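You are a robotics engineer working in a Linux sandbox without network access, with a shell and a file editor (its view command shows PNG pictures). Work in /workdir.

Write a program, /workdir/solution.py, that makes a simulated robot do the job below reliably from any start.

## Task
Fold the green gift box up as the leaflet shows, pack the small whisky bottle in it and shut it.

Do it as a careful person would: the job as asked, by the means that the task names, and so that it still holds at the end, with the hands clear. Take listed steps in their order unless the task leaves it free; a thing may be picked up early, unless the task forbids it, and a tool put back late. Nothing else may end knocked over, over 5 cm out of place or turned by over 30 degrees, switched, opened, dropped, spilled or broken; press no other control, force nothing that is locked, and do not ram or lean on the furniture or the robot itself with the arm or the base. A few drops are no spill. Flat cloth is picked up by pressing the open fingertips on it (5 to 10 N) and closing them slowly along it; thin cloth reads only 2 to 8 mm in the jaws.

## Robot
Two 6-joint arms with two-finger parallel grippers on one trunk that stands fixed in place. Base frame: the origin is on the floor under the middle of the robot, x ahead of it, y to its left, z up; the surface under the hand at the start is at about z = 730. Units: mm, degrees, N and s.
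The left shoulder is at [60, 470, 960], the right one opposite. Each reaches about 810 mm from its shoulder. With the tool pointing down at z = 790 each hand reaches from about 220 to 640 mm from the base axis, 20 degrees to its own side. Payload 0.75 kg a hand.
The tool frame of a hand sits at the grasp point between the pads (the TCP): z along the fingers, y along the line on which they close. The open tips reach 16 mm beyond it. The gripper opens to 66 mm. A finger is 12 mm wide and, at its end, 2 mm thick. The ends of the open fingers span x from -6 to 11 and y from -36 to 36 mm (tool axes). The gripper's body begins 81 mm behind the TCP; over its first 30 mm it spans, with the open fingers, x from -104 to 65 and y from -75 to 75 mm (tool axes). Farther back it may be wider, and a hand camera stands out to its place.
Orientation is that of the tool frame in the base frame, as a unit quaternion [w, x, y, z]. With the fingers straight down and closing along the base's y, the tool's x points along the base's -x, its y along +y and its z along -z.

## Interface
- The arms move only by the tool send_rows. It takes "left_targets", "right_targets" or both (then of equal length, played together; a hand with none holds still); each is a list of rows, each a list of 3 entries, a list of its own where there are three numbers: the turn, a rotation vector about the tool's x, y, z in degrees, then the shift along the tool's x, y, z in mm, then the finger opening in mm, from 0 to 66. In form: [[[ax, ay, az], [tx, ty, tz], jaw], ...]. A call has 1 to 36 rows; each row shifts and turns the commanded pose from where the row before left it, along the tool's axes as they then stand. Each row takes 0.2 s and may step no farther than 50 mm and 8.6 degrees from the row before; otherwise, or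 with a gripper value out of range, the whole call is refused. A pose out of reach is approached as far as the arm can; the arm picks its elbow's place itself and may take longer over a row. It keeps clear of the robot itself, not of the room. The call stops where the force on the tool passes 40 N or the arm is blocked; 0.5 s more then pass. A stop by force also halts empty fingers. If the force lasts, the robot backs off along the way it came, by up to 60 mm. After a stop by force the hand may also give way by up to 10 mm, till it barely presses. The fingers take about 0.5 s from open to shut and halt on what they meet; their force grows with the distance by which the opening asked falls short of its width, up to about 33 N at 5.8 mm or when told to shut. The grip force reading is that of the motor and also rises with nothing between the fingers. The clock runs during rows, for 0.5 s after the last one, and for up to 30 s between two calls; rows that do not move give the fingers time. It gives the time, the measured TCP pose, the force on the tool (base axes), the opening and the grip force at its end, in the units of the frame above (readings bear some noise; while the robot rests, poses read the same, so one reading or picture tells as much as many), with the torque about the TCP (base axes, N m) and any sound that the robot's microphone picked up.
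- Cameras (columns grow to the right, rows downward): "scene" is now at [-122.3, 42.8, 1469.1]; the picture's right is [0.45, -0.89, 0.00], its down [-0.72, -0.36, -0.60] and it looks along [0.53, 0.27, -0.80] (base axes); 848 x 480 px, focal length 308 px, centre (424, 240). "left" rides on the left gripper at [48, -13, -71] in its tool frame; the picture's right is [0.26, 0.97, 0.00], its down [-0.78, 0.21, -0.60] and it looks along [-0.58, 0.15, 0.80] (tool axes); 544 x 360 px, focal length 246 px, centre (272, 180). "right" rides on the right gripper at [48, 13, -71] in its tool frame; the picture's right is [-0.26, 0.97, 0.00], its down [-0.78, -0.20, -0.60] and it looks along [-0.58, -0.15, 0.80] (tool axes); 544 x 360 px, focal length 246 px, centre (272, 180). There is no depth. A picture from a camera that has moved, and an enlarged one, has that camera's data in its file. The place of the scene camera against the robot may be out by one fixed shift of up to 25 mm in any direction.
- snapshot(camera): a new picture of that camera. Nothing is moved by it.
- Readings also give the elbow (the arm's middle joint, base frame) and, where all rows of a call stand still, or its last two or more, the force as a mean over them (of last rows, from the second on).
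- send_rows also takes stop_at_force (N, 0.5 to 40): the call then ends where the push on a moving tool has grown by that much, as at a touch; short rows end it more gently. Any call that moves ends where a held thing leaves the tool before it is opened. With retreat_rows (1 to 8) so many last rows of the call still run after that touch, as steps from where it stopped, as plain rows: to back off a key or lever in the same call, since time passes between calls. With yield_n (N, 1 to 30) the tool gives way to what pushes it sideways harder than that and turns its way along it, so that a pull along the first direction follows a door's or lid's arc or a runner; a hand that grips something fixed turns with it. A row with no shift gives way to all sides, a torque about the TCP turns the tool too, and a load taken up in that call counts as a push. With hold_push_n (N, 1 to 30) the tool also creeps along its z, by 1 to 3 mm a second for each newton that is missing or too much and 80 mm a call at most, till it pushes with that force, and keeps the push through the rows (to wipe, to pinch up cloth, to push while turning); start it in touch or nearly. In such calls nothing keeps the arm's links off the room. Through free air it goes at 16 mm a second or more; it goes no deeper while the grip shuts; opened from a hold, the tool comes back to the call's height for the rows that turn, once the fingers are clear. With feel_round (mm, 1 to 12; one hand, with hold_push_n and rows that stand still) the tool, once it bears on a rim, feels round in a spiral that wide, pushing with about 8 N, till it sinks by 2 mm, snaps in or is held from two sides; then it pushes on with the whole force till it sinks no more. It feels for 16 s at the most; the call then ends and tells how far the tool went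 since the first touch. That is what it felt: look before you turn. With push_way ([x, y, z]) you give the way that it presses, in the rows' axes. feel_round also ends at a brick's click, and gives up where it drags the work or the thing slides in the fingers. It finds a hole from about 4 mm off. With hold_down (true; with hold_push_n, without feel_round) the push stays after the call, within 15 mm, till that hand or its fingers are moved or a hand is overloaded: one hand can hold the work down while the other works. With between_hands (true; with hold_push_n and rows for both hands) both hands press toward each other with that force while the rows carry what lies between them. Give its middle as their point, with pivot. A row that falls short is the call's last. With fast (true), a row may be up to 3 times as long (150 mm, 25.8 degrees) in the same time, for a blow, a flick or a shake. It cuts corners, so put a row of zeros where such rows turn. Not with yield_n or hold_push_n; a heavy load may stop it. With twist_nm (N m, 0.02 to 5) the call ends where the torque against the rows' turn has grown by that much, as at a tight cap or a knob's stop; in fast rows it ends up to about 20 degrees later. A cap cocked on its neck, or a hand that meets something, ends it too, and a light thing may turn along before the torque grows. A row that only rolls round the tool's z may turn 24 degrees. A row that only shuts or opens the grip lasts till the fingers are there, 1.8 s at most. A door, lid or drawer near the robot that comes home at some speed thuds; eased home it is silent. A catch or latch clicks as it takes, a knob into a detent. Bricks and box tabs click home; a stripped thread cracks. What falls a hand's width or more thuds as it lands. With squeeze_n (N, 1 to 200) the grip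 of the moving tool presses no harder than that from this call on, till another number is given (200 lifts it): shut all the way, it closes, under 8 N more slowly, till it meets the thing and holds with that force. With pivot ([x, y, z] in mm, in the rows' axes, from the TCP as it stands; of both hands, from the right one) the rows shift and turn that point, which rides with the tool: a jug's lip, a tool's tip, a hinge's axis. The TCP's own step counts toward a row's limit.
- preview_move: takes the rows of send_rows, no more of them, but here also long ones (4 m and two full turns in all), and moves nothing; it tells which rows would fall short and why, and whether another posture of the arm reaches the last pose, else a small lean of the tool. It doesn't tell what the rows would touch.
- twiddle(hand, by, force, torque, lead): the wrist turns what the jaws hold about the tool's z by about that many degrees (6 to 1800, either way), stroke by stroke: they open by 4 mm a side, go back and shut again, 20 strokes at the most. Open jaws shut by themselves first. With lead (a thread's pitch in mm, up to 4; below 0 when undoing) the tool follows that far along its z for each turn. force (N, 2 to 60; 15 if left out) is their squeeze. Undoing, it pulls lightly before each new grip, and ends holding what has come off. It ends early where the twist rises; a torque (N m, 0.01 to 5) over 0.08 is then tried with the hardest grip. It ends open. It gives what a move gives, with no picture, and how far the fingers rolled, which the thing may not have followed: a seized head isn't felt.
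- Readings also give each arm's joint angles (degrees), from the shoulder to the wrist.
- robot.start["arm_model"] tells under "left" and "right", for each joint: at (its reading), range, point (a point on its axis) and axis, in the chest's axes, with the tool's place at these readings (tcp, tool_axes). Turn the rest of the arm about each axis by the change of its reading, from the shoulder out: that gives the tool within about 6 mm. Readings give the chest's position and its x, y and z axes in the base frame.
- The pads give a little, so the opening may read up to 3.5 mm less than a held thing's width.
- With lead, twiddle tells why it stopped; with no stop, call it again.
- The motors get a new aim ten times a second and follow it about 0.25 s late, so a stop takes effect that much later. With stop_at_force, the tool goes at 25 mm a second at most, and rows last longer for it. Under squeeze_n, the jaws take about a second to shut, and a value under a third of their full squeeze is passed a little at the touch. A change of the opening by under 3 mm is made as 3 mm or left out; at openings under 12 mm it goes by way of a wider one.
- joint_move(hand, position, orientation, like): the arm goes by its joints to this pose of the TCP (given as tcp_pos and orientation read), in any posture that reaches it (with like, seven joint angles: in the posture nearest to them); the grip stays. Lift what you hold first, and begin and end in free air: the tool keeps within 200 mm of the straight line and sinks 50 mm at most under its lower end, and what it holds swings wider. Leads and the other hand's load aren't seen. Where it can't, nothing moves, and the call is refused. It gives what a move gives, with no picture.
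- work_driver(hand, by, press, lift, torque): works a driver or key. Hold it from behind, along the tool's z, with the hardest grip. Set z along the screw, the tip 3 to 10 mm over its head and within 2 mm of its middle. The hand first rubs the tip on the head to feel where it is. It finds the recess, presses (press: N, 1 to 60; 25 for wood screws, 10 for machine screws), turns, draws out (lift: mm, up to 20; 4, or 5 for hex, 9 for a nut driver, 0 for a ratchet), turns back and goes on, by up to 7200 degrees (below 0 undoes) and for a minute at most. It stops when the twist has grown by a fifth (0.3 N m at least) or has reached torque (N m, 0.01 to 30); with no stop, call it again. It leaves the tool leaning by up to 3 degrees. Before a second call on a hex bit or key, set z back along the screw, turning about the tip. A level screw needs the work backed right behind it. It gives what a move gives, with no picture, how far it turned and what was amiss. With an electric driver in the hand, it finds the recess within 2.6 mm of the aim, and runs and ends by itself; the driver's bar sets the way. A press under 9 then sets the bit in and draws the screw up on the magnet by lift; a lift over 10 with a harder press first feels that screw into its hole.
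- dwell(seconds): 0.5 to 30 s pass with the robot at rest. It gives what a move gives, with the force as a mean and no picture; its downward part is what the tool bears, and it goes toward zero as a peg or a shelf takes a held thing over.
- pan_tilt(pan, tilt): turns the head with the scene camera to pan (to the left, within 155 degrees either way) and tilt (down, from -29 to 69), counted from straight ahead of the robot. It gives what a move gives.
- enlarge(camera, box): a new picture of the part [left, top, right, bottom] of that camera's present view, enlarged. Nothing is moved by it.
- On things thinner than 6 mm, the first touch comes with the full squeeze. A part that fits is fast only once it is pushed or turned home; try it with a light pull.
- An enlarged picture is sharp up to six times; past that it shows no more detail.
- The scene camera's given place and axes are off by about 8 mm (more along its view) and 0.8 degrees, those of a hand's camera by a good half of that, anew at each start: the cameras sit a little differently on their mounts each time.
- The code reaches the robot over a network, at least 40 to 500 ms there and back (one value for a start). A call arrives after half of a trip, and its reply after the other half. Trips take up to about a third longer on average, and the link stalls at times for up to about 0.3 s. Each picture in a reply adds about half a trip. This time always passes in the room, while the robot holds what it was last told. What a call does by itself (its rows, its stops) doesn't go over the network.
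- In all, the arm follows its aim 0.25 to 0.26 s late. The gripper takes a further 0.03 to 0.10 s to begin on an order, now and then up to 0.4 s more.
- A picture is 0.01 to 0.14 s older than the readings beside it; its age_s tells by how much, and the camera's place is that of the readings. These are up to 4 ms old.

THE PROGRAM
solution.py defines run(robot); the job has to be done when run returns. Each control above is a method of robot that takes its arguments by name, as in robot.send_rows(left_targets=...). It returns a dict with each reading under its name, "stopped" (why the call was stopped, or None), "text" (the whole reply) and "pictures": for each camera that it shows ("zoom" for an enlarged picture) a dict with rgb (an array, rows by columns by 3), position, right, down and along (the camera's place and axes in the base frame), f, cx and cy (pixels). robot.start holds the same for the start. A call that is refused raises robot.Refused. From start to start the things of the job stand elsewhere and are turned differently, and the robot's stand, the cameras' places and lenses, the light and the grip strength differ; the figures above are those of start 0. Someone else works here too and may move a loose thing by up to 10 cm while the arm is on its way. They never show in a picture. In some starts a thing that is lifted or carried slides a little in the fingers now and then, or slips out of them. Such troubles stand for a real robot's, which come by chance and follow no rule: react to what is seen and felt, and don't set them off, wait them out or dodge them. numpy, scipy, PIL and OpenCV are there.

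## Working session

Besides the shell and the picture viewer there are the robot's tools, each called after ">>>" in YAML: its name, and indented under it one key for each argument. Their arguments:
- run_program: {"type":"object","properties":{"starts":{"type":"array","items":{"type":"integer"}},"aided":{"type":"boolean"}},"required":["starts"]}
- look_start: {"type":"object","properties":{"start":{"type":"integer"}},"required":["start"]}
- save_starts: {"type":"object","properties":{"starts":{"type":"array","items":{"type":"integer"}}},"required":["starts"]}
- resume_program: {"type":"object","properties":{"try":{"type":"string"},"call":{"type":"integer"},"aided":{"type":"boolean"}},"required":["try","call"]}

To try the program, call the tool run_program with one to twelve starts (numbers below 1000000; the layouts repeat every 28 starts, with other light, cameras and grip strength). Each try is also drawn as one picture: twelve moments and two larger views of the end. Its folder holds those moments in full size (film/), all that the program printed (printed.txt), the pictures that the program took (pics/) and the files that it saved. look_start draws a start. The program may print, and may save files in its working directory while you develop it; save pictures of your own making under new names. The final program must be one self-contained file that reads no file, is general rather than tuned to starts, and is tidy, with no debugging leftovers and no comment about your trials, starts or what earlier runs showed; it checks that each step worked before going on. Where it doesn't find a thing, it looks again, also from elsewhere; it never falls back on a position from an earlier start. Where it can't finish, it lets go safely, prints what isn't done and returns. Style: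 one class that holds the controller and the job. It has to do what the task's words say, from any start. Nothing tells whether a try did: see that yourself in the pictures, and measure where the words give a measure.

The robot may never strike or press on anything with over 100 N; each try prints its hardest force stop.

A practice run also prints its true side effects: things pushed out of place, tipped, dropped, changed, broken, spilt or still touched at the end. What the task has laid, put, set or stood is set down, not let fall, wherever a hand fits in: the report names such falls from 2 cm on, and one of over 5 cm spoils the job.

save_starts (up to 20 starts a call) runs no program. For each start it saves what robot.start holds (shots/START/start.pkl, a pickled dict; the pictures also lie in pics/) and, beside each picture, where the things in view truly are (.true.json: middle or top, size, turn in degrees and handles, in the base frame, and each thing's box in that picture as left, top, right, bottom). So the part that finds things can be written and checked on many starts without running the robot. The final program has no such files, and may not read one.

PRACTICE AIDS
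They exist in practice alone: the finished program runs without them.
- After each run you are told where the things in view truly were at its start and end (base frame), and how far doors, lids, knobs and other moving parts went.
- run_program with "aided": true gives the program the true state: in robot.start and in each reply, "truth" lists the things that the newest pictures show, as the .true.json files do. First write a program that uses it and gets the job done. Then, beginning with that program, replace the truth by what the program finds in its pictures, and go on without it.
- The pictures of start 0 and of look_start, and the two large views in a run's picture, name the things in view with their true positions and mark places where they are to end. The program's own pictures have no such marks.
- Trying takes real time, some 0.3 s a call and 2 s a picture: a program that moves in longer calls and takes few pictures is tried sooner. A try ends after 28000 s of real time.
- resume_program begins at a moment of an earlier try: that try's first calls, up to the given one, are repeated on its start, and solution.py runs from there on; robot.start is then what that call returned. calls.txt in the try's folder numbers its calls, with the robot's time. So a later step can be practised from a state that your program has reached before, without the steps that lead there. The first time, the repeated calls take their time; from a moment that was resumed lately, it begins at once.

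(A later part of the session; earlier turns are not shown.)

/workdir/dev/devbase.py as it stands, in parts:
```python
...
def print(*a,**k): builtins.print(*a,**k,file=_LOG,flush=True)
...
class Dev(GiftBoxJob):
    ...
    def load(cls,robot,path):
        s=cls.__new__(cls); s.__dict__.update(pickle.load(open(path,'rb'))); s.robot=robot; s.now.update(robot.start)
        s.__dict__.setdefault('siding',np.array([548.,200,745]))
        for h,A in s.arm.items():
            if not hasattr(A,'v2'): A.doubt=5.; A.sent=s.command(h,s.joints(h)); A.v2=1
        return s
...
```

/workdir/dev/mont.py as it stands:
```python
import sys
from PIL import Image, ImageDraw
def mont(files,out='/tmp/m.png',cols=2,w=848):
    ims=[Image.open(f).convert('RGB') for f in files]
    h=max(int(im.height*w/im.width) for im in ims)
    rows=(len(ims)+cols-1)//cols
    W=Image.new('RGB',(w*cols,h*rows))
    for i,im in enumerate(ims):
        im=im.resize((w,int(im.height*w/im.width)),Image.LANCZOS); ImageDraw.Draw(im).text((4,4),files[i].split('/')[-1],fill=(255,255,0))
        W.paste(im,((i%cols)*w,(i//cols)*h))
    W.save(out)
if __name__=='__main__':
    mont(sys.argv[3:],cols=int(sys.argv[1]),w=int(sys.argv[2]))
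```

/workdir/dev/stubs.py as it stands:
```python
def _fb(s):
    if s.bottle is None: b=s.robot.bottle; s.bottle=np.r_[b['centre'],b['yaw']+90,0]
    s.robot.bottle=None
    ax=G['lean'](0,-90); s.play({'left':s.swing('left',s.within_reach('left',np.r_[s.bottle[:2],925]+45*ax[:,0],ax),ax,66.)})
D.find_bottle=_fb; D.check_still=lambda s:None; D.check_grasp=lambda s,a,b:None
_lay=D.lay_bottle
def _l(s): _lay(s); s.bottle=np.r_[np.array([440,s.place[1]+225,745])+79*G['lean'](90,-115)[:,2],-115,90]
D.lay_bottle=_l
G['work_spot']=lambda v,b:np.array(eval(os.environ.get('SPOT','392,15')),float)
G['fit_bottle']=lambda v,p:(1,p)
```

```bash
cd /workdir
for s in 14 18; do echo "--- $s"; awk '/== back 0/{n++} n>=2' runs/056_start$s/log.txt | sed -n '1,/== the right side wall 1/p' | cut -c1-170 | grep -v "go press" | head -64; done
```

```text
--- 14
#228 == back 0
#234 box [400.6 -34.4 -90.2] err [-1.6 -1.  -0.2] |  
#237 bend_back back=143 lbe=-4 rbe=-4 rw=0 r at [37.4 20.9 20.6] miss [2.4 2.4 3.9] E [-2.6 -1.2 -9.8] w 0.0
#238 go bear lbe=-7 rbe=-7 r at [37.3 20.5 19.6] miss [2.3 2.1 2.9] E [ -2.1  -1.8 -10.2] w 0.0
#239 go bear  r at [37.2 20.1 19.1] miss [2.2 1.6 2.4] E [ -2.   -2.2 -10.8] w 0.0
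#240 go bear lbe=-11 rbe=-11 r at [37.4 19.9 19. ] miss [2.4 1.4 2.3] E [ -2.1  -2.4 -11.7] w 0.0
#241 go bear lbe=-14 rbe=-14 r at [37.8 18.3 18.1] miss [ 2.8 -0.1  1.5] E [ -2.4  -2.2 -12.3] w 0.0
#242 go bear lbe=-16 rbe=-16 r at [37.8 18.2 18. ] miss [ 2.8 -0.3  1.4] E [ -2.4  -2.3 -12.6] w 0.0
#243 bend_back back=84 lbe=-3 rbe=-3 r at [61.6 72.8 49.6] miss [ 0.3  0.  -2.3] E [ 0.6 -0.5  1.4] w 0.0
#251 box [395.5 -37.2 -92.5] err [-2.1 -0.9  0. ] back:84/nan lid:-0/1 front:96/nan lbe:-2/nan rbe:-2/-3 |  
#251 == right front ear and right back ear 0
#261 box [395.7 -37.3 -92.5] err [-1.4 -1.  -0.2] |  
#265 fold_flap fold_ears front=88 rfe=122 r at [ 58.9 -36.4  17.3] miss [0.5 1.5 0.3] E [-0.1 -0.4 -0.1] w 42.1
#266 fold_flap fold_ears rfe=159 r at [ 58.5 -44.2  16.7] miss [ 0.1  1.  -0.3] E [ 0.7 -0.6  0.8] w 10.4
#267 fold_flap fold_ears rfe=83 r at [ 99.3 -37.4  16.1] miss [-1.1  0.5 -0.9] E [ 2.6 -1.2  2.5] w 41.3
#270 box [398.7 -36.9 -91.5] err [-1.3 -1.1 -0.1] |  
#275 fold_flap fold_ears back=80 rbe=125 r at [58.8 42.8 17.3] miss [0.4 1.6 0.5] E [ 0.1 -0.5 -0. ] w 41.5
#276 fold_flap fold_ears back=82 rbe=162 r at [58.7 48.8 17.8] miss [0.3 0.3 0.9] E [-0.7  0.4 -0.9] w 9.5
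#277 fold_flap fold_ears rbe=88 r at [100.3  41.7  15.9] miss [-0.1  0.5 -1. ] E [ 1.  -0.8  1.3] w 40.6
#285 box [399.3 -38.2 -91.6] err [-1.4 -0.9 -0.4] rfe:85/83 rbe:90/88 front:92/nan back:82/nan |  
#285 == left front ear and left back ear 0
#293 box [399.3 -37.3 -91.4] err [-1.4 -1.  -0.3] |  
#296 fold_flap fold_ears lfe=122 l at [-59.3 -37.8  16.9] miss [-0.9  1.2 -0.1] E [ 0.5 -0.1 -0.2] w 42.1
#297 fold_flap fold_ears lfe=159 l at [-59.2 -44.5  16.5] miss [-0.8  1.8 -0.5] E [-0.6 -0.7  0.8] w 10.4
#298 fold_flap fold_ears lfe=84 l at [-100.3  -40.    16.4] miss [ 0.1 -1.  -0.6] E [-0.1  0.2  0.3] w 41.3
#301 box [402.  -37.7 -92.2] err [-1.3 -0.9 -0.3] |  
#305 fold_flap fold_ears lbe=123 l at [-60.5  42.1  17.2] miss [-2.1  0.5  0.4] E [ 2.2  1.3 -1.5] w 42.2
#306 fold_flap fold_ears lbe=161 l at [-58.8  48.7  16.6] miss [-0.4 -0.2 -0.1] E [ 0.5  0.3 -0.3] w 10.3
#307 fold_flap fold_ears lbe=87 l at [-101.3   41.4   15.7] miss [-0.9 -0.2 -1. ] E [0.4 0.2 0.2] w 41.3
#315 box [404.5 -36.9 -92.8] err [-1.2 -0.9 -0.2] lfe:83/nan lbe:88/nan front:96/nan back:83/nan |  
#315 == the right side wall 0
#315 == placing the box 0
#321 set_jaw pinch front=90 r at [ 15.6 -50.3  13.2] miss [ 0.6 -0.8 -0.5] E [-1.   0.6 -0.5] w 0.8
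#322 slide_box  r at [ 13.6 -49.3  15.7] miss [-1.4  0.2  1.9] E [ 0.1  0.1 -1.2] w 0.8
#323 set_jaw release  r at [ 14.2 -49.3  14.9] miss [-0.8  0.3  1.2] E [ 0.1 -0.  -0.7] w 25.7
#326 box [390.3 -31.1 -90.2] err [-1.7 -0.9 -0.2] |  
#330 set_jaw pinch  l at [-14.7 -48.7  14.5] miss [0.3 0.9 0.8] E [-0.3 -0.3 -0.2] w 0.8
#331 go roll_side front=65 l at [-14.9 -49.4  57. ] miss [ 0.1  0.2 -0.7] E [-1.1 -0.5  1.1] w 0.8
#333 go roll_side  r at [161.5  -3.    3.3] miss [ 5.8  2.  -0.7] E [-4.4  1.4 -2.8] w 0.0
#334 go roll_side front=90 ri=8 ro=4 rt=8 l at [-16.8 -49.9  14.5] miss [-1.8 -0.3  0.7] E [ 4.4  1.9 -6.4] w 0.8
#335 roll_side rfe=89 ri=86 ro=88 rt=63 r at [69.7 -7.2 16.3] miss [-2.3 -2.2  0.3] E [ 0.2  0.8 -1.6] w 27.6
#336 go roll_side ri=92 r at [71.8 -6.7 16.9] miss [-1.2 -1.7 -1.1] E [0.5 0.1 1. ] w 22.1
#337 roll_side ri=116 r at [78.8 -4.2 17.4] miss [ 0.8  0.8 -0.6] E [ 0.2 -0.7  1. ] w 5.1
#338 roll_side  r at [79.2 -5.5  6.9] miss [ 1.2 -0.5 -2.1] E [ 0.2 -0.5 -8. ] w 6.1
#339 roll_side ri=102 rt=54 r at [72.6 -6.2 10.8] miss [-0.4 -1.2 -1.2] E [ 0.4 -0.1  1.2] w 24.2
#340 go roll_side rt=51 r at [71.5 -7.  17.3] miss [-1.5 -2.  -0.7] E [0.4 0.3 0.6] w 24.2
#341 roll_side ri=119 ro=90 rt=60 r at [78.3 -3.9 17.8] miss [ 0.3  1.1 -0.2] E [ 0.4 -0.9  0.9] w 5.1
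#342 roll_side  r at [78.6 -5.7  7.5] miss [ 0.6 -0.7 -1.5] E [  0.2  -0.2 -12.6] w 5.9
#343 roll_side ri=104 rt=53 r at [72.4 -7.5 11.2] miss [-0.6 -2.5 -0.8] E [-0.3  1.1 -0.2] w 24.3
#344 go roll_side rt=50 r at [71.3 -7.1 17.7] miss [-1.7 -2.1 -0.3] E [ 0.2  0.7 -0.1] w 24.3
#345 roll_side ri=120 ro=90 rt=60 r at [78.4 -5.3 17.7] miss [ 0.4 -0.3 -0.3] E [-0.2  0.2  0. ] w 5.1
#346 roll_side  r at [78.3 -5.7  9.1] miss [ 0.3 -0.7  0.1] E [ -0.5   0.7 -18.8] w 5.7
#347 roll_side ri=104 rt=53 r at [72.7 -5.7 11.3] miss [-0.3 -0.7 -0.7] E [ 0.3 -0.1  0.8] w 24.2
#348 go roll_side ri=102 rt=51 r at [70.7 -6.1 17.6] miss [-2.3 -1.1 -0.4] E [ 1.1 -0.5  1.2] w 24.3
#349 roll_side ri=120 ro=90 rt=60 r at [77.6 -4.4 17.8] miss [-0.4  0.6 -0.2] E [ 0.6 -0.8  1. ] w 5.1
#350 roll_side  r at [77.9 -5.6 10.2] miss [-0.1 -0.6  1.2] E [ -0.9   1.2 -16.1] w 5.7
#351 roll_side ri=104 rt=53 r at [71.5 -6.2 12.9] miss [-1.5 -1.2  0.9] E [-0.1  0.9 -1.2] w 24.3
#354 set_jaw release rfe=87 ri=71 ro=52 rt=34 l at [-13.6 -49.7  12.5] miss [ 1.4 -0.1 -1.3] E [-4.  -1.7  3.4] w 25.7
#359 box [398.5 -30.4 -89.9] err [-0.5 -1.   0.1] ro:53/52 rt:20/34 ri:95/71 |  
#359 == the right side wall 1
--- 18
#202 == back 0
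#210 box [403.2  67.9 -88.1] err [ 3.5 -3.4 -0.6] |  
#216 bend_back back=144 lbe=-6 rbe=-5 r at [36.8 21.  20.3] miss [1.8 2.6 3.6] E [-1.9 -1.5 -8.3] w 0.0
#217 go bear back=146 lbe=-10 rbe=-10 r at [36.3 21.1 18.7] miss [1.3 2.6 2. ] E [-0.8 -2.5 -8. ] w 0.0
#218 go bear lbe=-14 rbe=-14 r at [36.4 20.4 18.1] miss [1.4 1.9 1.4] E [-0.9 -2.5 -8.4] w 0.0
#219 go bear lbe=-18 rbe=-18 r at [36.3 20.2 17.6] miss [1.3 1.7 0.9] E [-0.7 -2.8 -8.5] w 0.0
#220 go bear lbe=-22 rbe=-22 r at [36.6 20.  16.7] miss [ 1.6  1.5 -0. ] E [-0.6 -3.  -8.4] w 0.0
#221 bend_back back=86 lbe=-8 rbe=-8 r at [61.6 73.3 49.5] miss [ 0.2  0.5 -2.4] E [ 0.9 -0.7  1.2] w 0.0
#229 box [399.5  64.6 -89.7] err [ 3.3 -3.3 -0.7] back:86/nan lid:-1/1 front:91/87 lbe:-8/-8 rbe:-8/nan |  
#229 == right front ear and right back ear 0
#236 box [399.6  64.2 -89.9] err [ 3.7 -3.2 -0.7] |  
#240 fold_flap fold_ears front=84 rfe=124 r at [ 58.1 -39.2  18.1] miss [-0.3  0.   1.1] E [-0.7  0.4 -0.9] w 41.9
#241 fold_flap fold_ears rfe=163 r at [ 57.  -47.4  17.8] miss [-1.4 -0.9  0.8] E [ 1.1 -0.2  0.3] w 9.7
#242 fold_flap fold_ears rfe=86 r at [ 99.6 -38.8  18.2] miss [-0.8  0.4  1.2] E [ 0.4 -0.2 -0.3] w 40.7
#245 box [401.   64.5 -89.4] err [ 3.4 -3.4 -0.6] |  
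#247 fold_flap fold_ears back=82 rbe=122 r at [59.2 39.5 17.5] miss [ 0.8 -1.1  0.6] E [-2.3  1.6 -1.7] w 41.6
#248 fold_flap fold_ears back=86 rbe=161 r at [57.8 47.2 17.5] miss [-0.6 -0.7  0.6] E [-0.2  0.3 -0.4] w 10.1
#249 fold_flap fold_ears back=84 rbe=86 r at [99.7 39.1 16.9] miss [-0.7 -1.5 -0. ] E [-0.1  0.4 -0.2] w 41.2
#257 box [401.1  63.  -89.3] err [ 3.1 -3.2 -0.7] rfe:93/nan rbe:89/nan front:89/85 back:85/nan |  
#257 == left front ear and left back ear 0
#257 == placing the box 0
#262 set_jaw pinch front=89 l at [-14.3 -50.8  14.9] miss [0.7 0.3 1.1] E [-0.  -0.  -0.7] w 0.9
#263 slide_box  l at [-13.1 -49.7  16.3] miss [1.9 1.4 2.5] E [-0.9 -0.6 -1. ] w 0.9
#264 set_jaw release  l at [-13.7 -50.3  15.3] miss [1.3 0.8 1.5] E [-0.6 -0.4 -0.6] w 26.0
#267 box [389.4  66.3 -90.7] err [ 3.5 -3.  -0.7] |  
#274 box [389.2  66.4 -90.7] err [ 3.4 -3.  -0.8] |  
#278 fold_flap fold_ears front=84 lfe=120 l at [-59.5 -37.5  17.3] miss [-1.1  2.1  0.4] E [ 0.7 -0.3 -0.5] w 41.6
#279 fold_flap fold_ears lfe=161 l at [-58.5 -45.3  15.3] miss [-0.1  1.6 -1.7] E [-2.2 -1.5  2.9] w 9.9
#280 fold_flap fold_ears lfe=87 l at [-99.9 -41.1  16.3] miss [ 0.5 -1.4 -0.7] E [-0.5  0.2  0.7] w 40.9
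#283 box [392.2  65.8 -91.6] err [ 3.8 -3.  -0.8] |  
#286 fold_flap fold_ears lbe=122 l at [-59.6  41.   17.1] miss [-1.2  0.2  0.2] E [ 1.1  0.6 -0.9] w 42.6
#287 fold_flap fold_ears back=86 lbe=162 l at [-57.5  48.3  17.5] miss [0.9 0.1 0.6] E [-0.5 -0.3  0.1] w 9.7
#288 fold_flap fold_ears lbe=84 l at [-100.4   40.8   17.2] miss [ 0.  -0.   0.3] E [ 0.2  0.1 -0.3] w 40.7
#296 box [393.3  66.  -91.5] err [ 3.3 -3.1 -0.7] lfe:87/87 lbe:86/84 front:91/85 back:85/nan |  
#296 == the right side wall 0
#300 set_jaw pinch front=89 l at [-14.2 -50.1  15. ] miss [0.8 0.8 1.2] E [-0.2 -0.2 -0.6] w 0.9
#301 go roll_side back=80 front=66 l at [-15.3 -51.8  57.1] miss [-0.3 -0.9 -0.7] E [0.3 0.3 0.2] w 0.9
#305 go roll_side  r at [161.4  -0.4   3.4] miss [ 5.7  4.6 -0.7] E [-4.2  0.8 -2.4] w 0.0
#306 go roll_side front=90 ri=9 rt=9 l at [-18.4 -50.4  14.7] miss [-3.4  0.4  0.9] E [ 5.5  2.5 -8. ] w 0.9
#307 roll_side rbe=89 rfe=89 ri=83 ro=88 rt=70 r at [71.4 -7.2 16.2] miss [-0.6 -2.2  0.2] E [-0.5  0.9 -1.8] w 27.6
#308 go roll_side  r at [70.9 -7.  19. ] miss [-2.1 -2.   1. ] E [ 0.1  0.6 -0.8] w 23.7
#309 roll_side ri=110 r at [77.4 -4.2 20.5] miss [-0.6  0.8  2.5] E [-0.5  0.4 -1.8] w 5.3
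#310 roll_side ri=107 rt=73 r at [77.8 -5.1  9.5] miss [-0.2 -0.1  0.5] E [ -0.2   0.2 -10.4] w 6.2
#311 roll_side ri=95 rt=60 r at [70.3 -5.2 13.7] miss [-2.7 -0.2  1.7] E [ 0.8 -0.2 -0.4] w 24.4
#312 go roll_side  r at [71.8 -5.4 17.6] miss [-1.2 -0.4 -0.4] E [ 0.8 -0.4  0.8] w 24.4
#313 roll_side ri=113 rt=67 r at [78.4 -3.6 19.7] miss [0.4 1.4 1.7] E [-0.6  0.2 -1.3] w 5.3
#314 roll_side ri=111 rt=70 r at [78.8 -5.3 10.5] miss [ 0.8 -0.3  1.5] E [ -1.3   1.1 -15.9] w 5.8
#315 roll_side ri=96 rt=58 r at [70.7 -7.4 13.4] miss [-2.3 -2.4  1.4] E [-0.1  0.9 -1.3] w 24.4
#316 go roll_side ri=98 r at [73.  -7.4 17.7] miss [ 0.  -2.4 -0.3] E [-0.8  1.  -0.7] w 24.4
#317 roll_side ri=116 ro=90 rt=64 r at [77.5 -4.8 18. ] miss [-0.5  0.2 -0. ] E [ 0.5 -0.3  0.4] w 5.3
#318 roll_side ri=113 rt=67 r at [78.1 -6.2  8.7] miss [ 0.1 -1.2 -0.3] E [ -0.3   0.5 -18.2] w 5.8
#319 roll_side ri=98 rt=57 r at [70.3 -7.1 13.6] miss [-2.7 -2.1  1.6] E [ 0.2  0.7 -1.1] w 24.4
#320 go roll_side ri=100 r at [72.1 -7.3 15.8] miss [-0.9 -2.3 -2.2] E [ 0.7 -0.1  1.5] w 24.4
#321 roll_side ri=115 rt=65 r at [77.3 -6.4 16.3] miss [-0.7 -1.4 -1.7] E [ 0.7 -0.3  1.4] w 5.3
#322 roll_side ri=113 rt=67 r at [77.9 -6.5  9. ] miss [-0.1 -1.5  0. ] E [ -0.5   0.7 -14.6] w 5.8
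#323 roll_side ri=98 rt=58 r at [72.  -6.9 14.8] miss [-1.  -1.9  2.8] E [-1.4  1.7 -2.9] w 24.4
#326 set_jaw release rbe=86 rfe=86 ri=68 ro=52 rt=40 l at [-14.1 -47.8  14. ] miss [0.9 3.1 0.2] E [-3.1 -2.3  2.6] w 26.0
#331 box [399.3  66.7 -91.4] err [ 4.  -3.5 -0.5] ro:52/nan rt:29/40 ri:85/nan |  
#331 == the right side wall 1
```

```bash
cd /workdir && cat > /tmp/posts.py <<'EOF'
import json,glob
for s in range(28):
    seen={}
    for f in glob.glob(f'shots/{s}/pics/*.true.json')+glob.glob(f'shots/{s}/*.true.json'):
        d=json.load(open(f)); d=d if isinstance(d,list) else d.get('things',d)
        for t in d:
            if 'gift' not in t['name'] and 'bottle' not in t['name']: seen[t['name']+str(t.get('centre'))]=t
    out=[]
    for t in seen.values():
        c=t.get('centre') or t.get('top')
        if c[1]>100 and c[1]<480 and c[0]<750 or s==7: out.append(f"{t['name'][:22]}({c[0]:.0f},{c[1]:.0f},{c[2]:.0f}|{t.get('yaw',0):.0f}"+(f"|{t.get('size')}" if s==7 else '')+')')
    print(s,*out)
EOF
python3 /tmp/posts.py; sed -n '/^def work_spot/,/^class/p' src/05_vision.py; grep -n "^def \|^class " src/05_vision.py
```

```text
0
1
2
3
4 end post(446,305,753|90)
5
6 end post(446,355,753|90) end post(446,435,753|90)
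7
8
9
10
11 end post(446,405,753|90) brass finial(263,430,743|90)
12 end post(446,305,753|90) brass finial(263,330,743|90) end post(446,385,753|90)
13 brass finial(313,430,743|90) end post(496,405,753|90)
14
15 end post(496,405,753|90)
16
17
18 end post(496,455,753|90)
19
20 brass finial(313,430,743|90) end post(496,405,753|90)
21
22 end post(446,405,753|90) brass finial(263,430,743|90)
23
24
25 end post(446,405,753|90)
26 brass finial(363,330,743|90)
27
def work_spot(view, bottle):
    """Place for the box at which the blank, the hands beside it and the bottle laid by are clear of all other things."""
    clear = (np.hypot(view.greener, view.yellower) < .2) | (view.vote > 0) & (view.greener < .8)
    clear = np.maximum(clear, cv2.dilate(paint(clear.shape, [cv2.convexHull(np.float32(project(view, part)))
                                                             for part in bottle_parts(bottle)]), np.ones((9, 9))))
    blocked = cv2.morphologyEx(1 - sample(np.float32(clear), project(view, GROUND)), cv2.MORPH_OPEN, np.ones((4, 4)))
    room = np.array([(-108, -140), (-40, -338), (100, -338), (240, -80), (240, 90), (205, 310), (-40, 330), (-108, 140)])
    cost = cv2.filter2D(blocked, -1, np.float32(paint((231, 231), [room[:, ::-1] / GRID + 115])), borderType=cv2.BORDER_REPLICATE)
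    x, y = GROUND[..., 0], GROUND[..., 1]
    cost = np.where((x > 356) & (x < 406) & (y > -40) & (y < 70), cost + .02 * (x - EASY_PLACE[0]) ** 2 + .005 * (y - EASY_PLACE[1]) ** 2, np.inf)
    return GROUND.reshape(-1, 3)[cost.argmin(), :2]
5:def view_of(picture):
26:def project(view, points):
31:def sample(image, pixels):
36:def paint(shape, polygons):
43:def placed(state):
50:def carry(places, panels, points):
54:def faces(places):
60:def border():
77:def hidden(view, places, points):
86:def edge_marks(view, state, reach):
111:def fit(views, state, spread, reaches=(16, 10, 6, 3, 3)):
133:def search(view, state, yaws):
148:def likeness(view, state):
159:def scan(views, state, ranges):
169:def bottle_parts(pose):
175:def bottle_match(views, pose):
195:def fit_bottle(views, pose):
205:def search_bottle(views):
223:def work_spot(view, bottle):
```

```bash
cd /workdir && python3 dev/mont.py 2 848 runs/056_start7/pics/003_scene.png runs/056_start21/pics/003_scene.png runs/056_start18/pics/003_scene.png runs/056_start27/pics/003_scene.png
```

```text
Traceback (most recent call last):
  File "/workdir/dev/mont.py", line 13, in <module>
    mont(sys.argv[3:],cols=int(sys.argv[1]),w=int(sys.argv[2]))
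    ~~~~^^^^^^^^^^^^^^^^^^^^^^^^^^^^^^^^^^^^^^^^^^^^^^^^^^^^^^^
  File "/workdir/dev/mont.py", line 4, in mont
    ims=[Image.open(f).convert('RGB') for f in files]
         ~~~~~~~~~~^^^
FileNotFoundError: [Errno 2] No such file or directory: 'runs/056_start21/pics/003_scene.png'
```

View /tmp/m.png

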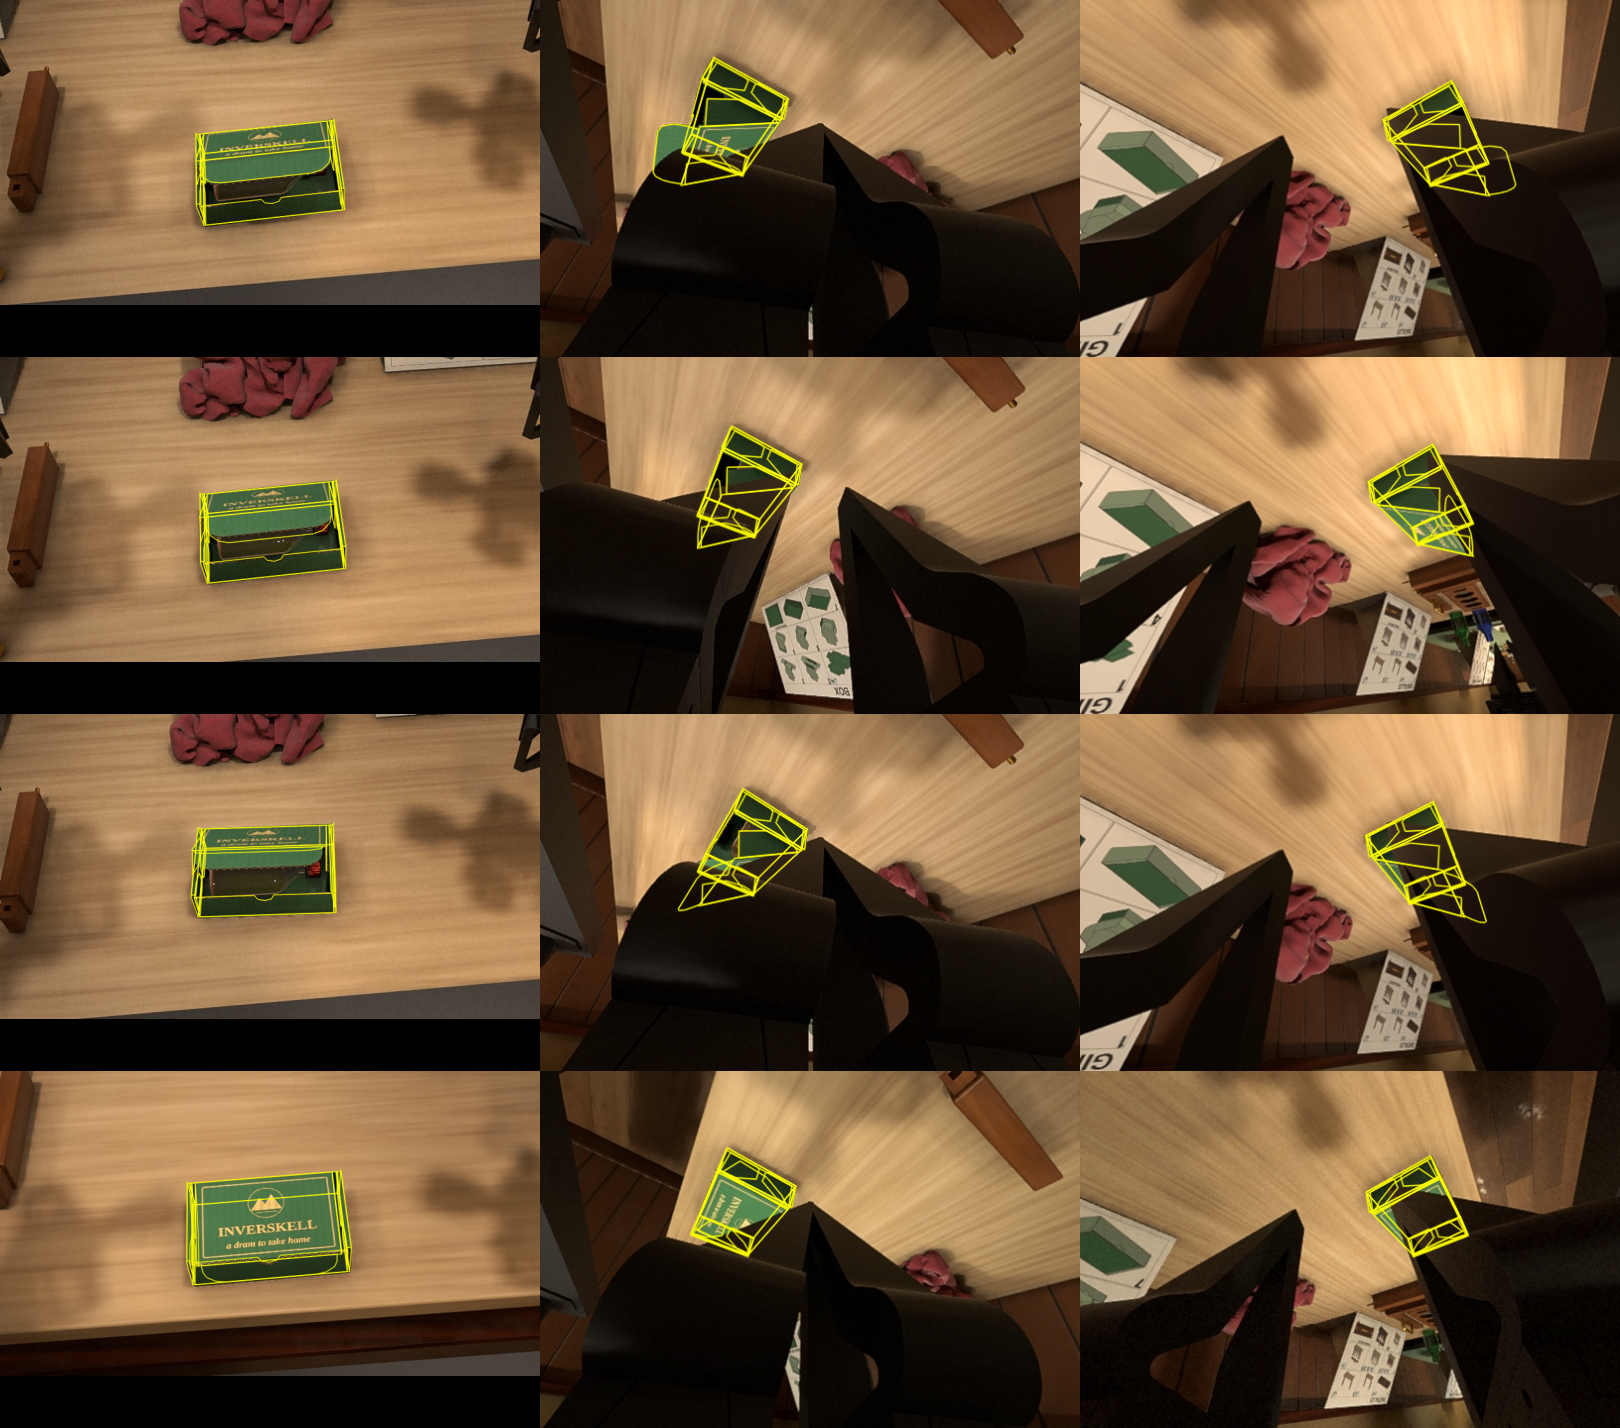

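```bash
cd /workdir && for s in 2 7 9 12 14 18 21 27; do echo $s $(ls runs/056_start$s/pics | wc -l) $(ls runs/056_start$s/pics | grep "scene.png" | tr '\n' ' '); done; sed -n 1,35p src/05_vision.py; sed -n 169,222p src/05_vision.py; python3 dev/mont.py 2 848 runs/056_start7/pics/003_scene.png runs/056_start2/pics/003_scene.png $(ls runs/056_start18/pics/*scene.png | sed -n 2p) $(ls runs/056_start27/pics/*scene.png | sed -n 2p)
```

```text
2 188 000_scene.png 003_scene.png 038_scene.png 039_scene.png 060_scene.png 073_scene.png 143_scene.png
7 64 000_scene.png 003_scene.png 038_scene.png 039_scene.png 061_scene.png 067_scene.png
9 248 000_scene.png 003_scene.png 038_scene.png 039_scene.png 060_scene.png 073_scene.png 179_scene.png 486_scene.png
12 284 000_scene.png 003_scene.png 039_scene.png 040_scene.png 058_scene.png 073_scene.png 162_scene.png 579_scene.png
14 304 000_scene.png 003_scene.png 038_scene.png 039_scene.png 060_scene.png 075_scene.png 182_scene.png
18 206 000_scene.png 003_scene.png 072_scene.png 073_scene.png 089_scene.png 102_scene.png 175_scene.png
21 276 000_scene.png 004_scene.png 042_scene.png 043_scene.png 064_scene.png 079_scene.png 167_scene.png 584_scene.png
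27 426 000_scene.png 003_scene.png 099_scene.png 100_scene.png 122_scene.png 135_scene.png 256_scene.png


# -------------------------------------------------------------------- pictures

def view_of(picture):
    """A picture's camera, and its colours taken against the table top's, which cancels the light and the colour cast."""
    red, green, blue = cv2.split(cv2.GaussianBlur(picture["rgb"].astype(np.float32), (0, 0), .8) + 4)
    chroma = np.log([green / red, green / blue])
    woody = (np.abs(chroma.T - WOOD).T < .18).all(axis=0) & (red > 70) & (red < 250)
    wood, light = (np.median(chroma[:, woody], axis=1), np.median(red[woody])) if woody.sum() > 999 else (WOOD, 150.)
    excess = green * np.float32(np.exp(-wood[0])) - red
    greener, yellower = (chroma.T - np.float32(wood)).T
    bright = np.maximum(red, green) / np.float32(light)
    pale = np.clip((greener - yellower - .12) / .1, 0, 1) * (greener < .33) * (bright > .65)
    excess[red > 252] = greener[red > 252] = yellower[red > 252] = 0
    card = (greener > .3) & (yellower > -.2)
    warm = (greener < .15) & (yellower - greener > -.11) & (bright > .3) | (red > 220)
    return SimpleNamespace(
        position=np.array(picture["position"], float), axes=nearest_rotation(np.c_[picture["right"], picture["down"], picture["along"]]),
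        focus=picture["f"], centre=np.array([picture["cx"], picture["cy"]]) - .5,
        greener=greener, yellower=yellower, bright=bright, excess=excess, vote=card.astype(np.float32) - warm,
        amber=np.clip((yellower - .15) / .25, 0, 1), pale=pale, red=np.clip((-greener - .25) / .3, 0, 1),
        seams=cv2.GaussianBlur(cv2.morphologyEx(np.clip(greener, 0, .5), cv2.MORPH_BLACKHAT, np.ones((9, 9))), (0, 0), 1.5))


def project(view, points):
    ahead = (points - view.position) @ view.axes
    return ahead[..., :2] / np.maximum(ahead[..., 2:], 5) * view.focus + view.centre


def sample(image, pixels):
    return cv2.remap(image, np.atleast_2d(pixels).reshape(len(pixels), -1, 2).astype(np.float32), None,
                     cv2.INTER_LINEAR).reshape(pixels.shape[:-1])


def bottle_parts(pose):
    """Whisky and cap in the base frame for a pose: the middle, a heading, and a tilt that is 0 standing and 90 lying."""
    rot = turn([0, 0, pose[3]]) @ turn([0, pose[4], 0])
    return WHISKY @ rot.T + pose[:3], CAP @ rot.T + pose[:3]


def bottle_match(views, pose):
    """For body and cap: how much more of its colour lies within its outline than round it, from -1 to 1.

    The body is amber, or amber and pale where its label faces the camera."""
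    scales, weights = np.array([(.3, .6, .8, .92, 1.08, 1.2, 1.5), (.15, .15, .3, .4, -.45, -.3, -.25)])
    match = np.zeros(2)
    for view in views:
        rings = []
        for points in bottle_parts(pose):
            hull = cv2.convexHull(np.float32(project(view, points)))[:, 0] @ [1, 1j]
            run = np.cumsum(np.abs(hull - np.roll(hull, 1)))
            rim = np.interp(np.arange(80) / 80 * run[-1], run, hull, period=run[-1])
            grown = rim.mean() + np.outer(scales, rim - rim.mean())
            rings.append(np.dstack([grown.real, grown.imag]))
        amber, pale, red = (sample(image, ring).mean(axis=1) @ weights
                            for image, ring in ((view.amber, rings[0]), (view.pale, rings[0]), (view.red, rings[1])))
        match += amber + np.clip(pale, 0, 4 * max(amber, 0)), red
    return match / len(views)


def fit_bottle(views, pose):
    """Draws a pose onto the bottle, at its height and tilt. Gives how well whisky and cap then match, and the pose."""
    def moved(by):
        return pose + [by[0], by[1], 0, by[2], 0]

    best = minimize(lambda by: -bottle_match(views, moved(by)) @ [2, 1], np.zeros(3), method="Nelder-Mead",
                    options={"initial_simplex": np.r_[np.zeros((1, 3)), np.diag([5, 5, 10])], "xatol": .2, "fatol": 1e-3}).x
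    return bottle_match(views, moved(best)).clip(0).prod(), moved(best)


def search_bottle(views):
    """Tries the bottle, standing and lying, with its cap on every small red spot. Gives the best pose, or None."""
    poses = []
    for view in views:
        size = 8 * view.focus / np.linalg.norm(view.position - [430, 150, TABLE + 70])
        spots = cv2.GaussianBlur(view.red, (0, 0), size * .7) - cv2.GaussianBlur(view.red, (0, 0), size * 2)
        spots[spots < cv2.dilate(spots, np.ones((15, 15)))] = 0
        for row, column in sorted(np.argwhere(spots > .08), key=lambda spot: -spots[tuple(spot)])[:40]:
            ray = view.axes @ np.r_[([column, row] - view.centre) / view.focus, 1]
            for tilt, height, headings in (0, 123, range(0, 180, 20)), (90, 15, range(0, 360, 15)):
                cap = view.position + ray * (TABLE + height - view.position[2]) / ray[2]
                if 200 < cap[0] < 700 and abs(cap[1]) < 450:
                    poses += [np.r_[cap + 57 * lean(-tilt, heading)[:, 2], heading, tilt] for heading in headings]
    poses.sort(key=lambda pose: -bottle_match(views, pose).clip(0).prod())
    match, pose = max((fit_bottle(views, pose) for pose in poses[:6]), key=lambda entry: entry[0], default=(0, None))
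    return pose if match > BOTTLE_SEEN else None
```

View /tmp/m.png

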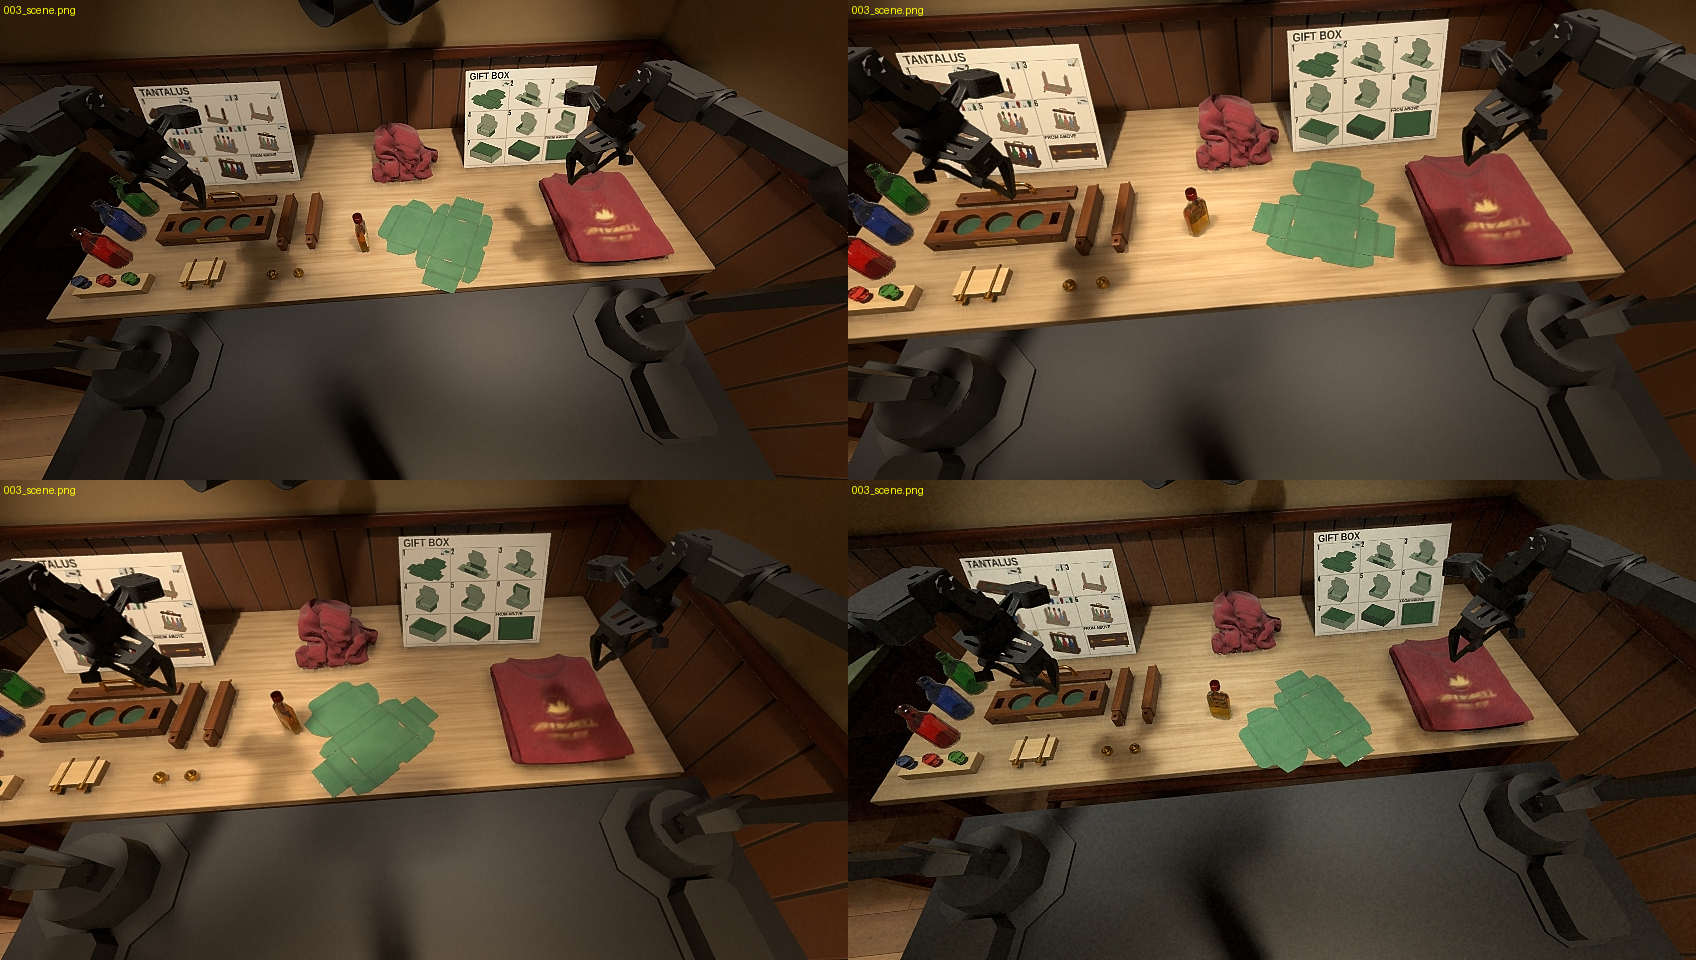

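```bash
cd /workdir && cat dev/dry.py; cat dev/sub.py
```

```text
# dry run of solution.py on a kinematic mock (vision stubbed); reports clearances.  usage: dry.py [-q] start... | runs/xxx/state_y.pkl
import sys,os,pickle,json,glob,numpy as np,builtins,types
from scipy.spatial.transform import Rotation as Rot
args=[a if a.isdigit() else os.path.abspath(a) for a in sys.argv[1:] if a[0]!='-']; QUIET='-q' in sys.argv; LIM=int(os.environ.get('LIM',15))
os.makedirs('/tmp/dry',exist_ok=True); src=open('/workdir/solution.py').read()
os.chdir('/tmp/dry'); G={'__name__':'sol'}; exec(compile(src,'solution.py','exec'),G)
sys.path.insert(0,'/workdir/dev'); from hand import *
import hand as HM
class Mock:
    class Refused(Exception): pass
    def __init__(s,arg):
        s.start=pickle.load(open(f'/workdir/shots/{arg if arg.isdigit() else int(arg.split("_start")[1].split("/")[0])%28}/start.pkl','rb')); s.bottle=None
        if arg.isdigit():
            T=json.load(open(glob.glob(f'/workdir/shots/{arg}/pics/*scene.true.json')[0]))['things']; s.box=np.array([*T[0]['centre'][:2],T[0]['yaw']])
            s.bottle=[t for t in T if 'whisky' in t['name']][0]
        else:
            st=pickle.load(open(arg,'rb')); s.start.update(st['now'])
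        s.r=dict(s.start); s.n=0; s.t=0; s.worst={}
        s.k=G['GiftBoxJob'].__new__(G['GiftBoxJob']); G['GiftBoxJob'].__init__(s.k,s)
        if not arg.isdigit():
            for h in s.k.arm: s.k.arm[h].sent=st['arm'][h].sent
        s.cmd={h:[a.sent[0]-16*a.sent[1][:,2],a.sent[1]] for h,a in s.k.arm.items()}; s.q={h:a.q for h,a in s.k.arm.items()}; s.jaw={h:s.r[h+'_grip_width'] for h in s.q}
    def rep(s,**k):
        s.n+=1; return {**s.r,'stopped':None,'text':'heard: click' if 'squeeze_n' in k.pop('a',{}) else '','pictures':{},**k}
    def send_rows(s,**a):
        nr=max(len(v) for k,v in a.items() if k.endswith('targets')); assert nr<=36; w={}; job=G.get('JOB')
        pl=G['fold'](job.crease); P=[]
        if job.box is not None:
            for n in G['PANELS']:
                o=np.array(G['PANELS'][n][2],float); o=np.concatenate([np.linspace(u,v,8) for u,v in zip(o,np.roll(o,1,0))]); o=np.concatenate([o.mean(0)+(o-o.mean(0))*f for f in (1,.8,.6,.4,.2)])
                P.append(np.c_[o,0*o[:,0]]@pl[n][0].T+pl[n][1])
            tree=cKDTree(np.concatenate(P)@G['turn']([0,0,job.box[2]]).T+job.at(0,0,0))
        for i in range(nr):
            B={}
            for h in s.q:
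                p,R=s.cmd[h]
                if h+'_targets' in a:
                    r=a[h+'_targets'][i]; assert np.linalg.norm(r[0])<=8.6 and np.linalg.norm(r[1])<=50 and 0<=r[2]<=66
                    p=p+R@r[1]; R=R@Rot.from_rotvec(np.radians(r[0])).as_matrix(); s.cmd[h]=[p,R]; s.jaw[h]=r[2]
                    s.q[h],m=s.k.solve(h,p+16*R[:,2],R,s.q[h]); w['reach '+h]=min(w.get('reach '+h,99),5-m if m>1 else 99)
                    x=Rot.from_matrix(R).as_quat(); q=s.q[h]
                    s.r.update({h+'_tcp_pos':p.tolist(),h+'_orientation':[x[3],*x[:3]],h+'_grip_width':r[2],h+'_joint angles':[*q[:2],0,*q[2:]]})
                tip,R,pts,_=s.k.chain(h,s.q[h]+job.arm[h].offset); tip=tip+job.arm[h].shift; tip[2]=max(tip[2],730)
                B[h]=(tip,R,s.jaw[h],pts)
            for h,(tip,R,jaw,_) in B.items():
                if len(P): w['box '+h]=min(w.get('box '+h,99),tree.query(BODY[h]@R.T+tip,distance_upper_bound=40)[0].min()-4)
                if s.bottle:
                    c=(cloud(h,tip,R,jaw)-s.bottle['centre'])@G['turn']([0,0,s.bottle['yaw']])
                    w['bottle '+h]=min(w.get('bottle '+h,99),*[np.linalg.norm(np.maximum(np.abs(c-[0,0,z])-e,0),axis=1).min() for z,e in((-18,[29,14.5,48]),(48,[12,12,18]))])
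                if job.bottle is not None and job.bottle[4] and not np.abs(job.bottle[:3]-job.siding).max()>1 and any(job.crease.values()) and job.crease['lid']>-20:
                    c=(cloud(h,tip,R,jaw)-job.bottle[:3])@G['turn']([0,0,job.bottle[3]])
                    w['parked']=min(w.get('parked',99),*[np.linalg.norm(np.maximum(np.abs(c-[z,0,0])-e,0),axis=1).min() for z,e in((-18,[48,29,14.5]),(48,[18,12,12]))])
                w['sing '+h]=min(w.get('sing '+h,99),abs(s.q[h][4]))
            HM.TEE=315-(job.place[1] if job.place is not None else 0)
            for k,v in clearances(B).items(): w[k]=min(w.get(k,999),v)
        s.t+=nr*.2+.6
        bad={k:round(float(v)) for k,v in w.items() if v<8}
        f=sys._getframe(); names=[]
        while f: names.append(f.f_code.co_name); f=f.f_back
        names=[n for n in names if n not in('send_rows','call','play','go','run','<module>','settle','<lambda>','stages','logged','in_place','square_up','ensure','bring','prepare','raise_walls','fold_all_ears','roll_sides','fold_lid_flaps','pack','shut')]
        if bad and not QUIET: builtins.print('call',s.n+1,names[::-1],bad)
        for k,v in w.items():
            if v<s.worst.get(k,(LIM,))[0]: s.worst[k]=(round(float(v)),names[-1] if names else '',s.n+1)
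        return s.rep(a=a)
    def pan_tilt(s,**k): return s.rep()
    def snapshot(s,**k): return s.rep()
    def dwell(s,**k): return s.rep()
D=G['Dev']; G['FRICTION']*=0; G['SAG']*=0; D.learn=lambda s,h:None
def locate(s,*a,**k):
    if s.box is None: s.box=s.robot.box
    if a and a[0]=={'front':(0,80)}: s.crease['front']=40
    s.seen=s.overview=types.SimpleNamespace(source='scene'); s.robot.n+=1; return 0.
D.locate=locate; D.look=lambda s,source,*a,**k:(s.robot.rep(),types.SimpleNamespace(source=source))[1]; D.sighting=lambda s,v:v; D.adjust=lambda s:None; D.peek=lambda s,*a,**k:None
if os.path.exists('/workdir/dev/stubs.py'): exec(open('/workdir/dev/stubs.py').read())
_row=G['GiftBoxJob'].row
def row(s,h,position,axes,jaw,push):
    G['JOB']=s; return _row(s,h,position,axes,jaw,push*0+1e-9*push)
G['GiftBoxJob'].row=row
for arg in args:
    m=Mock(arg); G['_LOG'].seek(0); G['_LOG'].truncate()
    try: G['run'](m); print(arg[-22:],open('log.txt').read().split('\nEND')[-1][:40].split('\n')[0] if '\nEND FAILED' in open('log.txt').read() else 'ok','calls',m.n,'time',round(m.t),m.worst)
    except G['Failed'] as e: print(arg,'FAILED',e,m.n,m.worst)
def sub(p,*pairs):
    p='/workdir/src/'+[f for f in __import__('os').listdir('/workdir/src') if f.startswith(p)][0] if p[0].isdigit() else p
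    s=open(p).read()
    for a,b in zip(pairs[::2],pairs[1::2]):
        assert s.count(a)==1,(p,a,s.count(a)); s=s.replace(a,b)
    open(p,'w').write(s)
```

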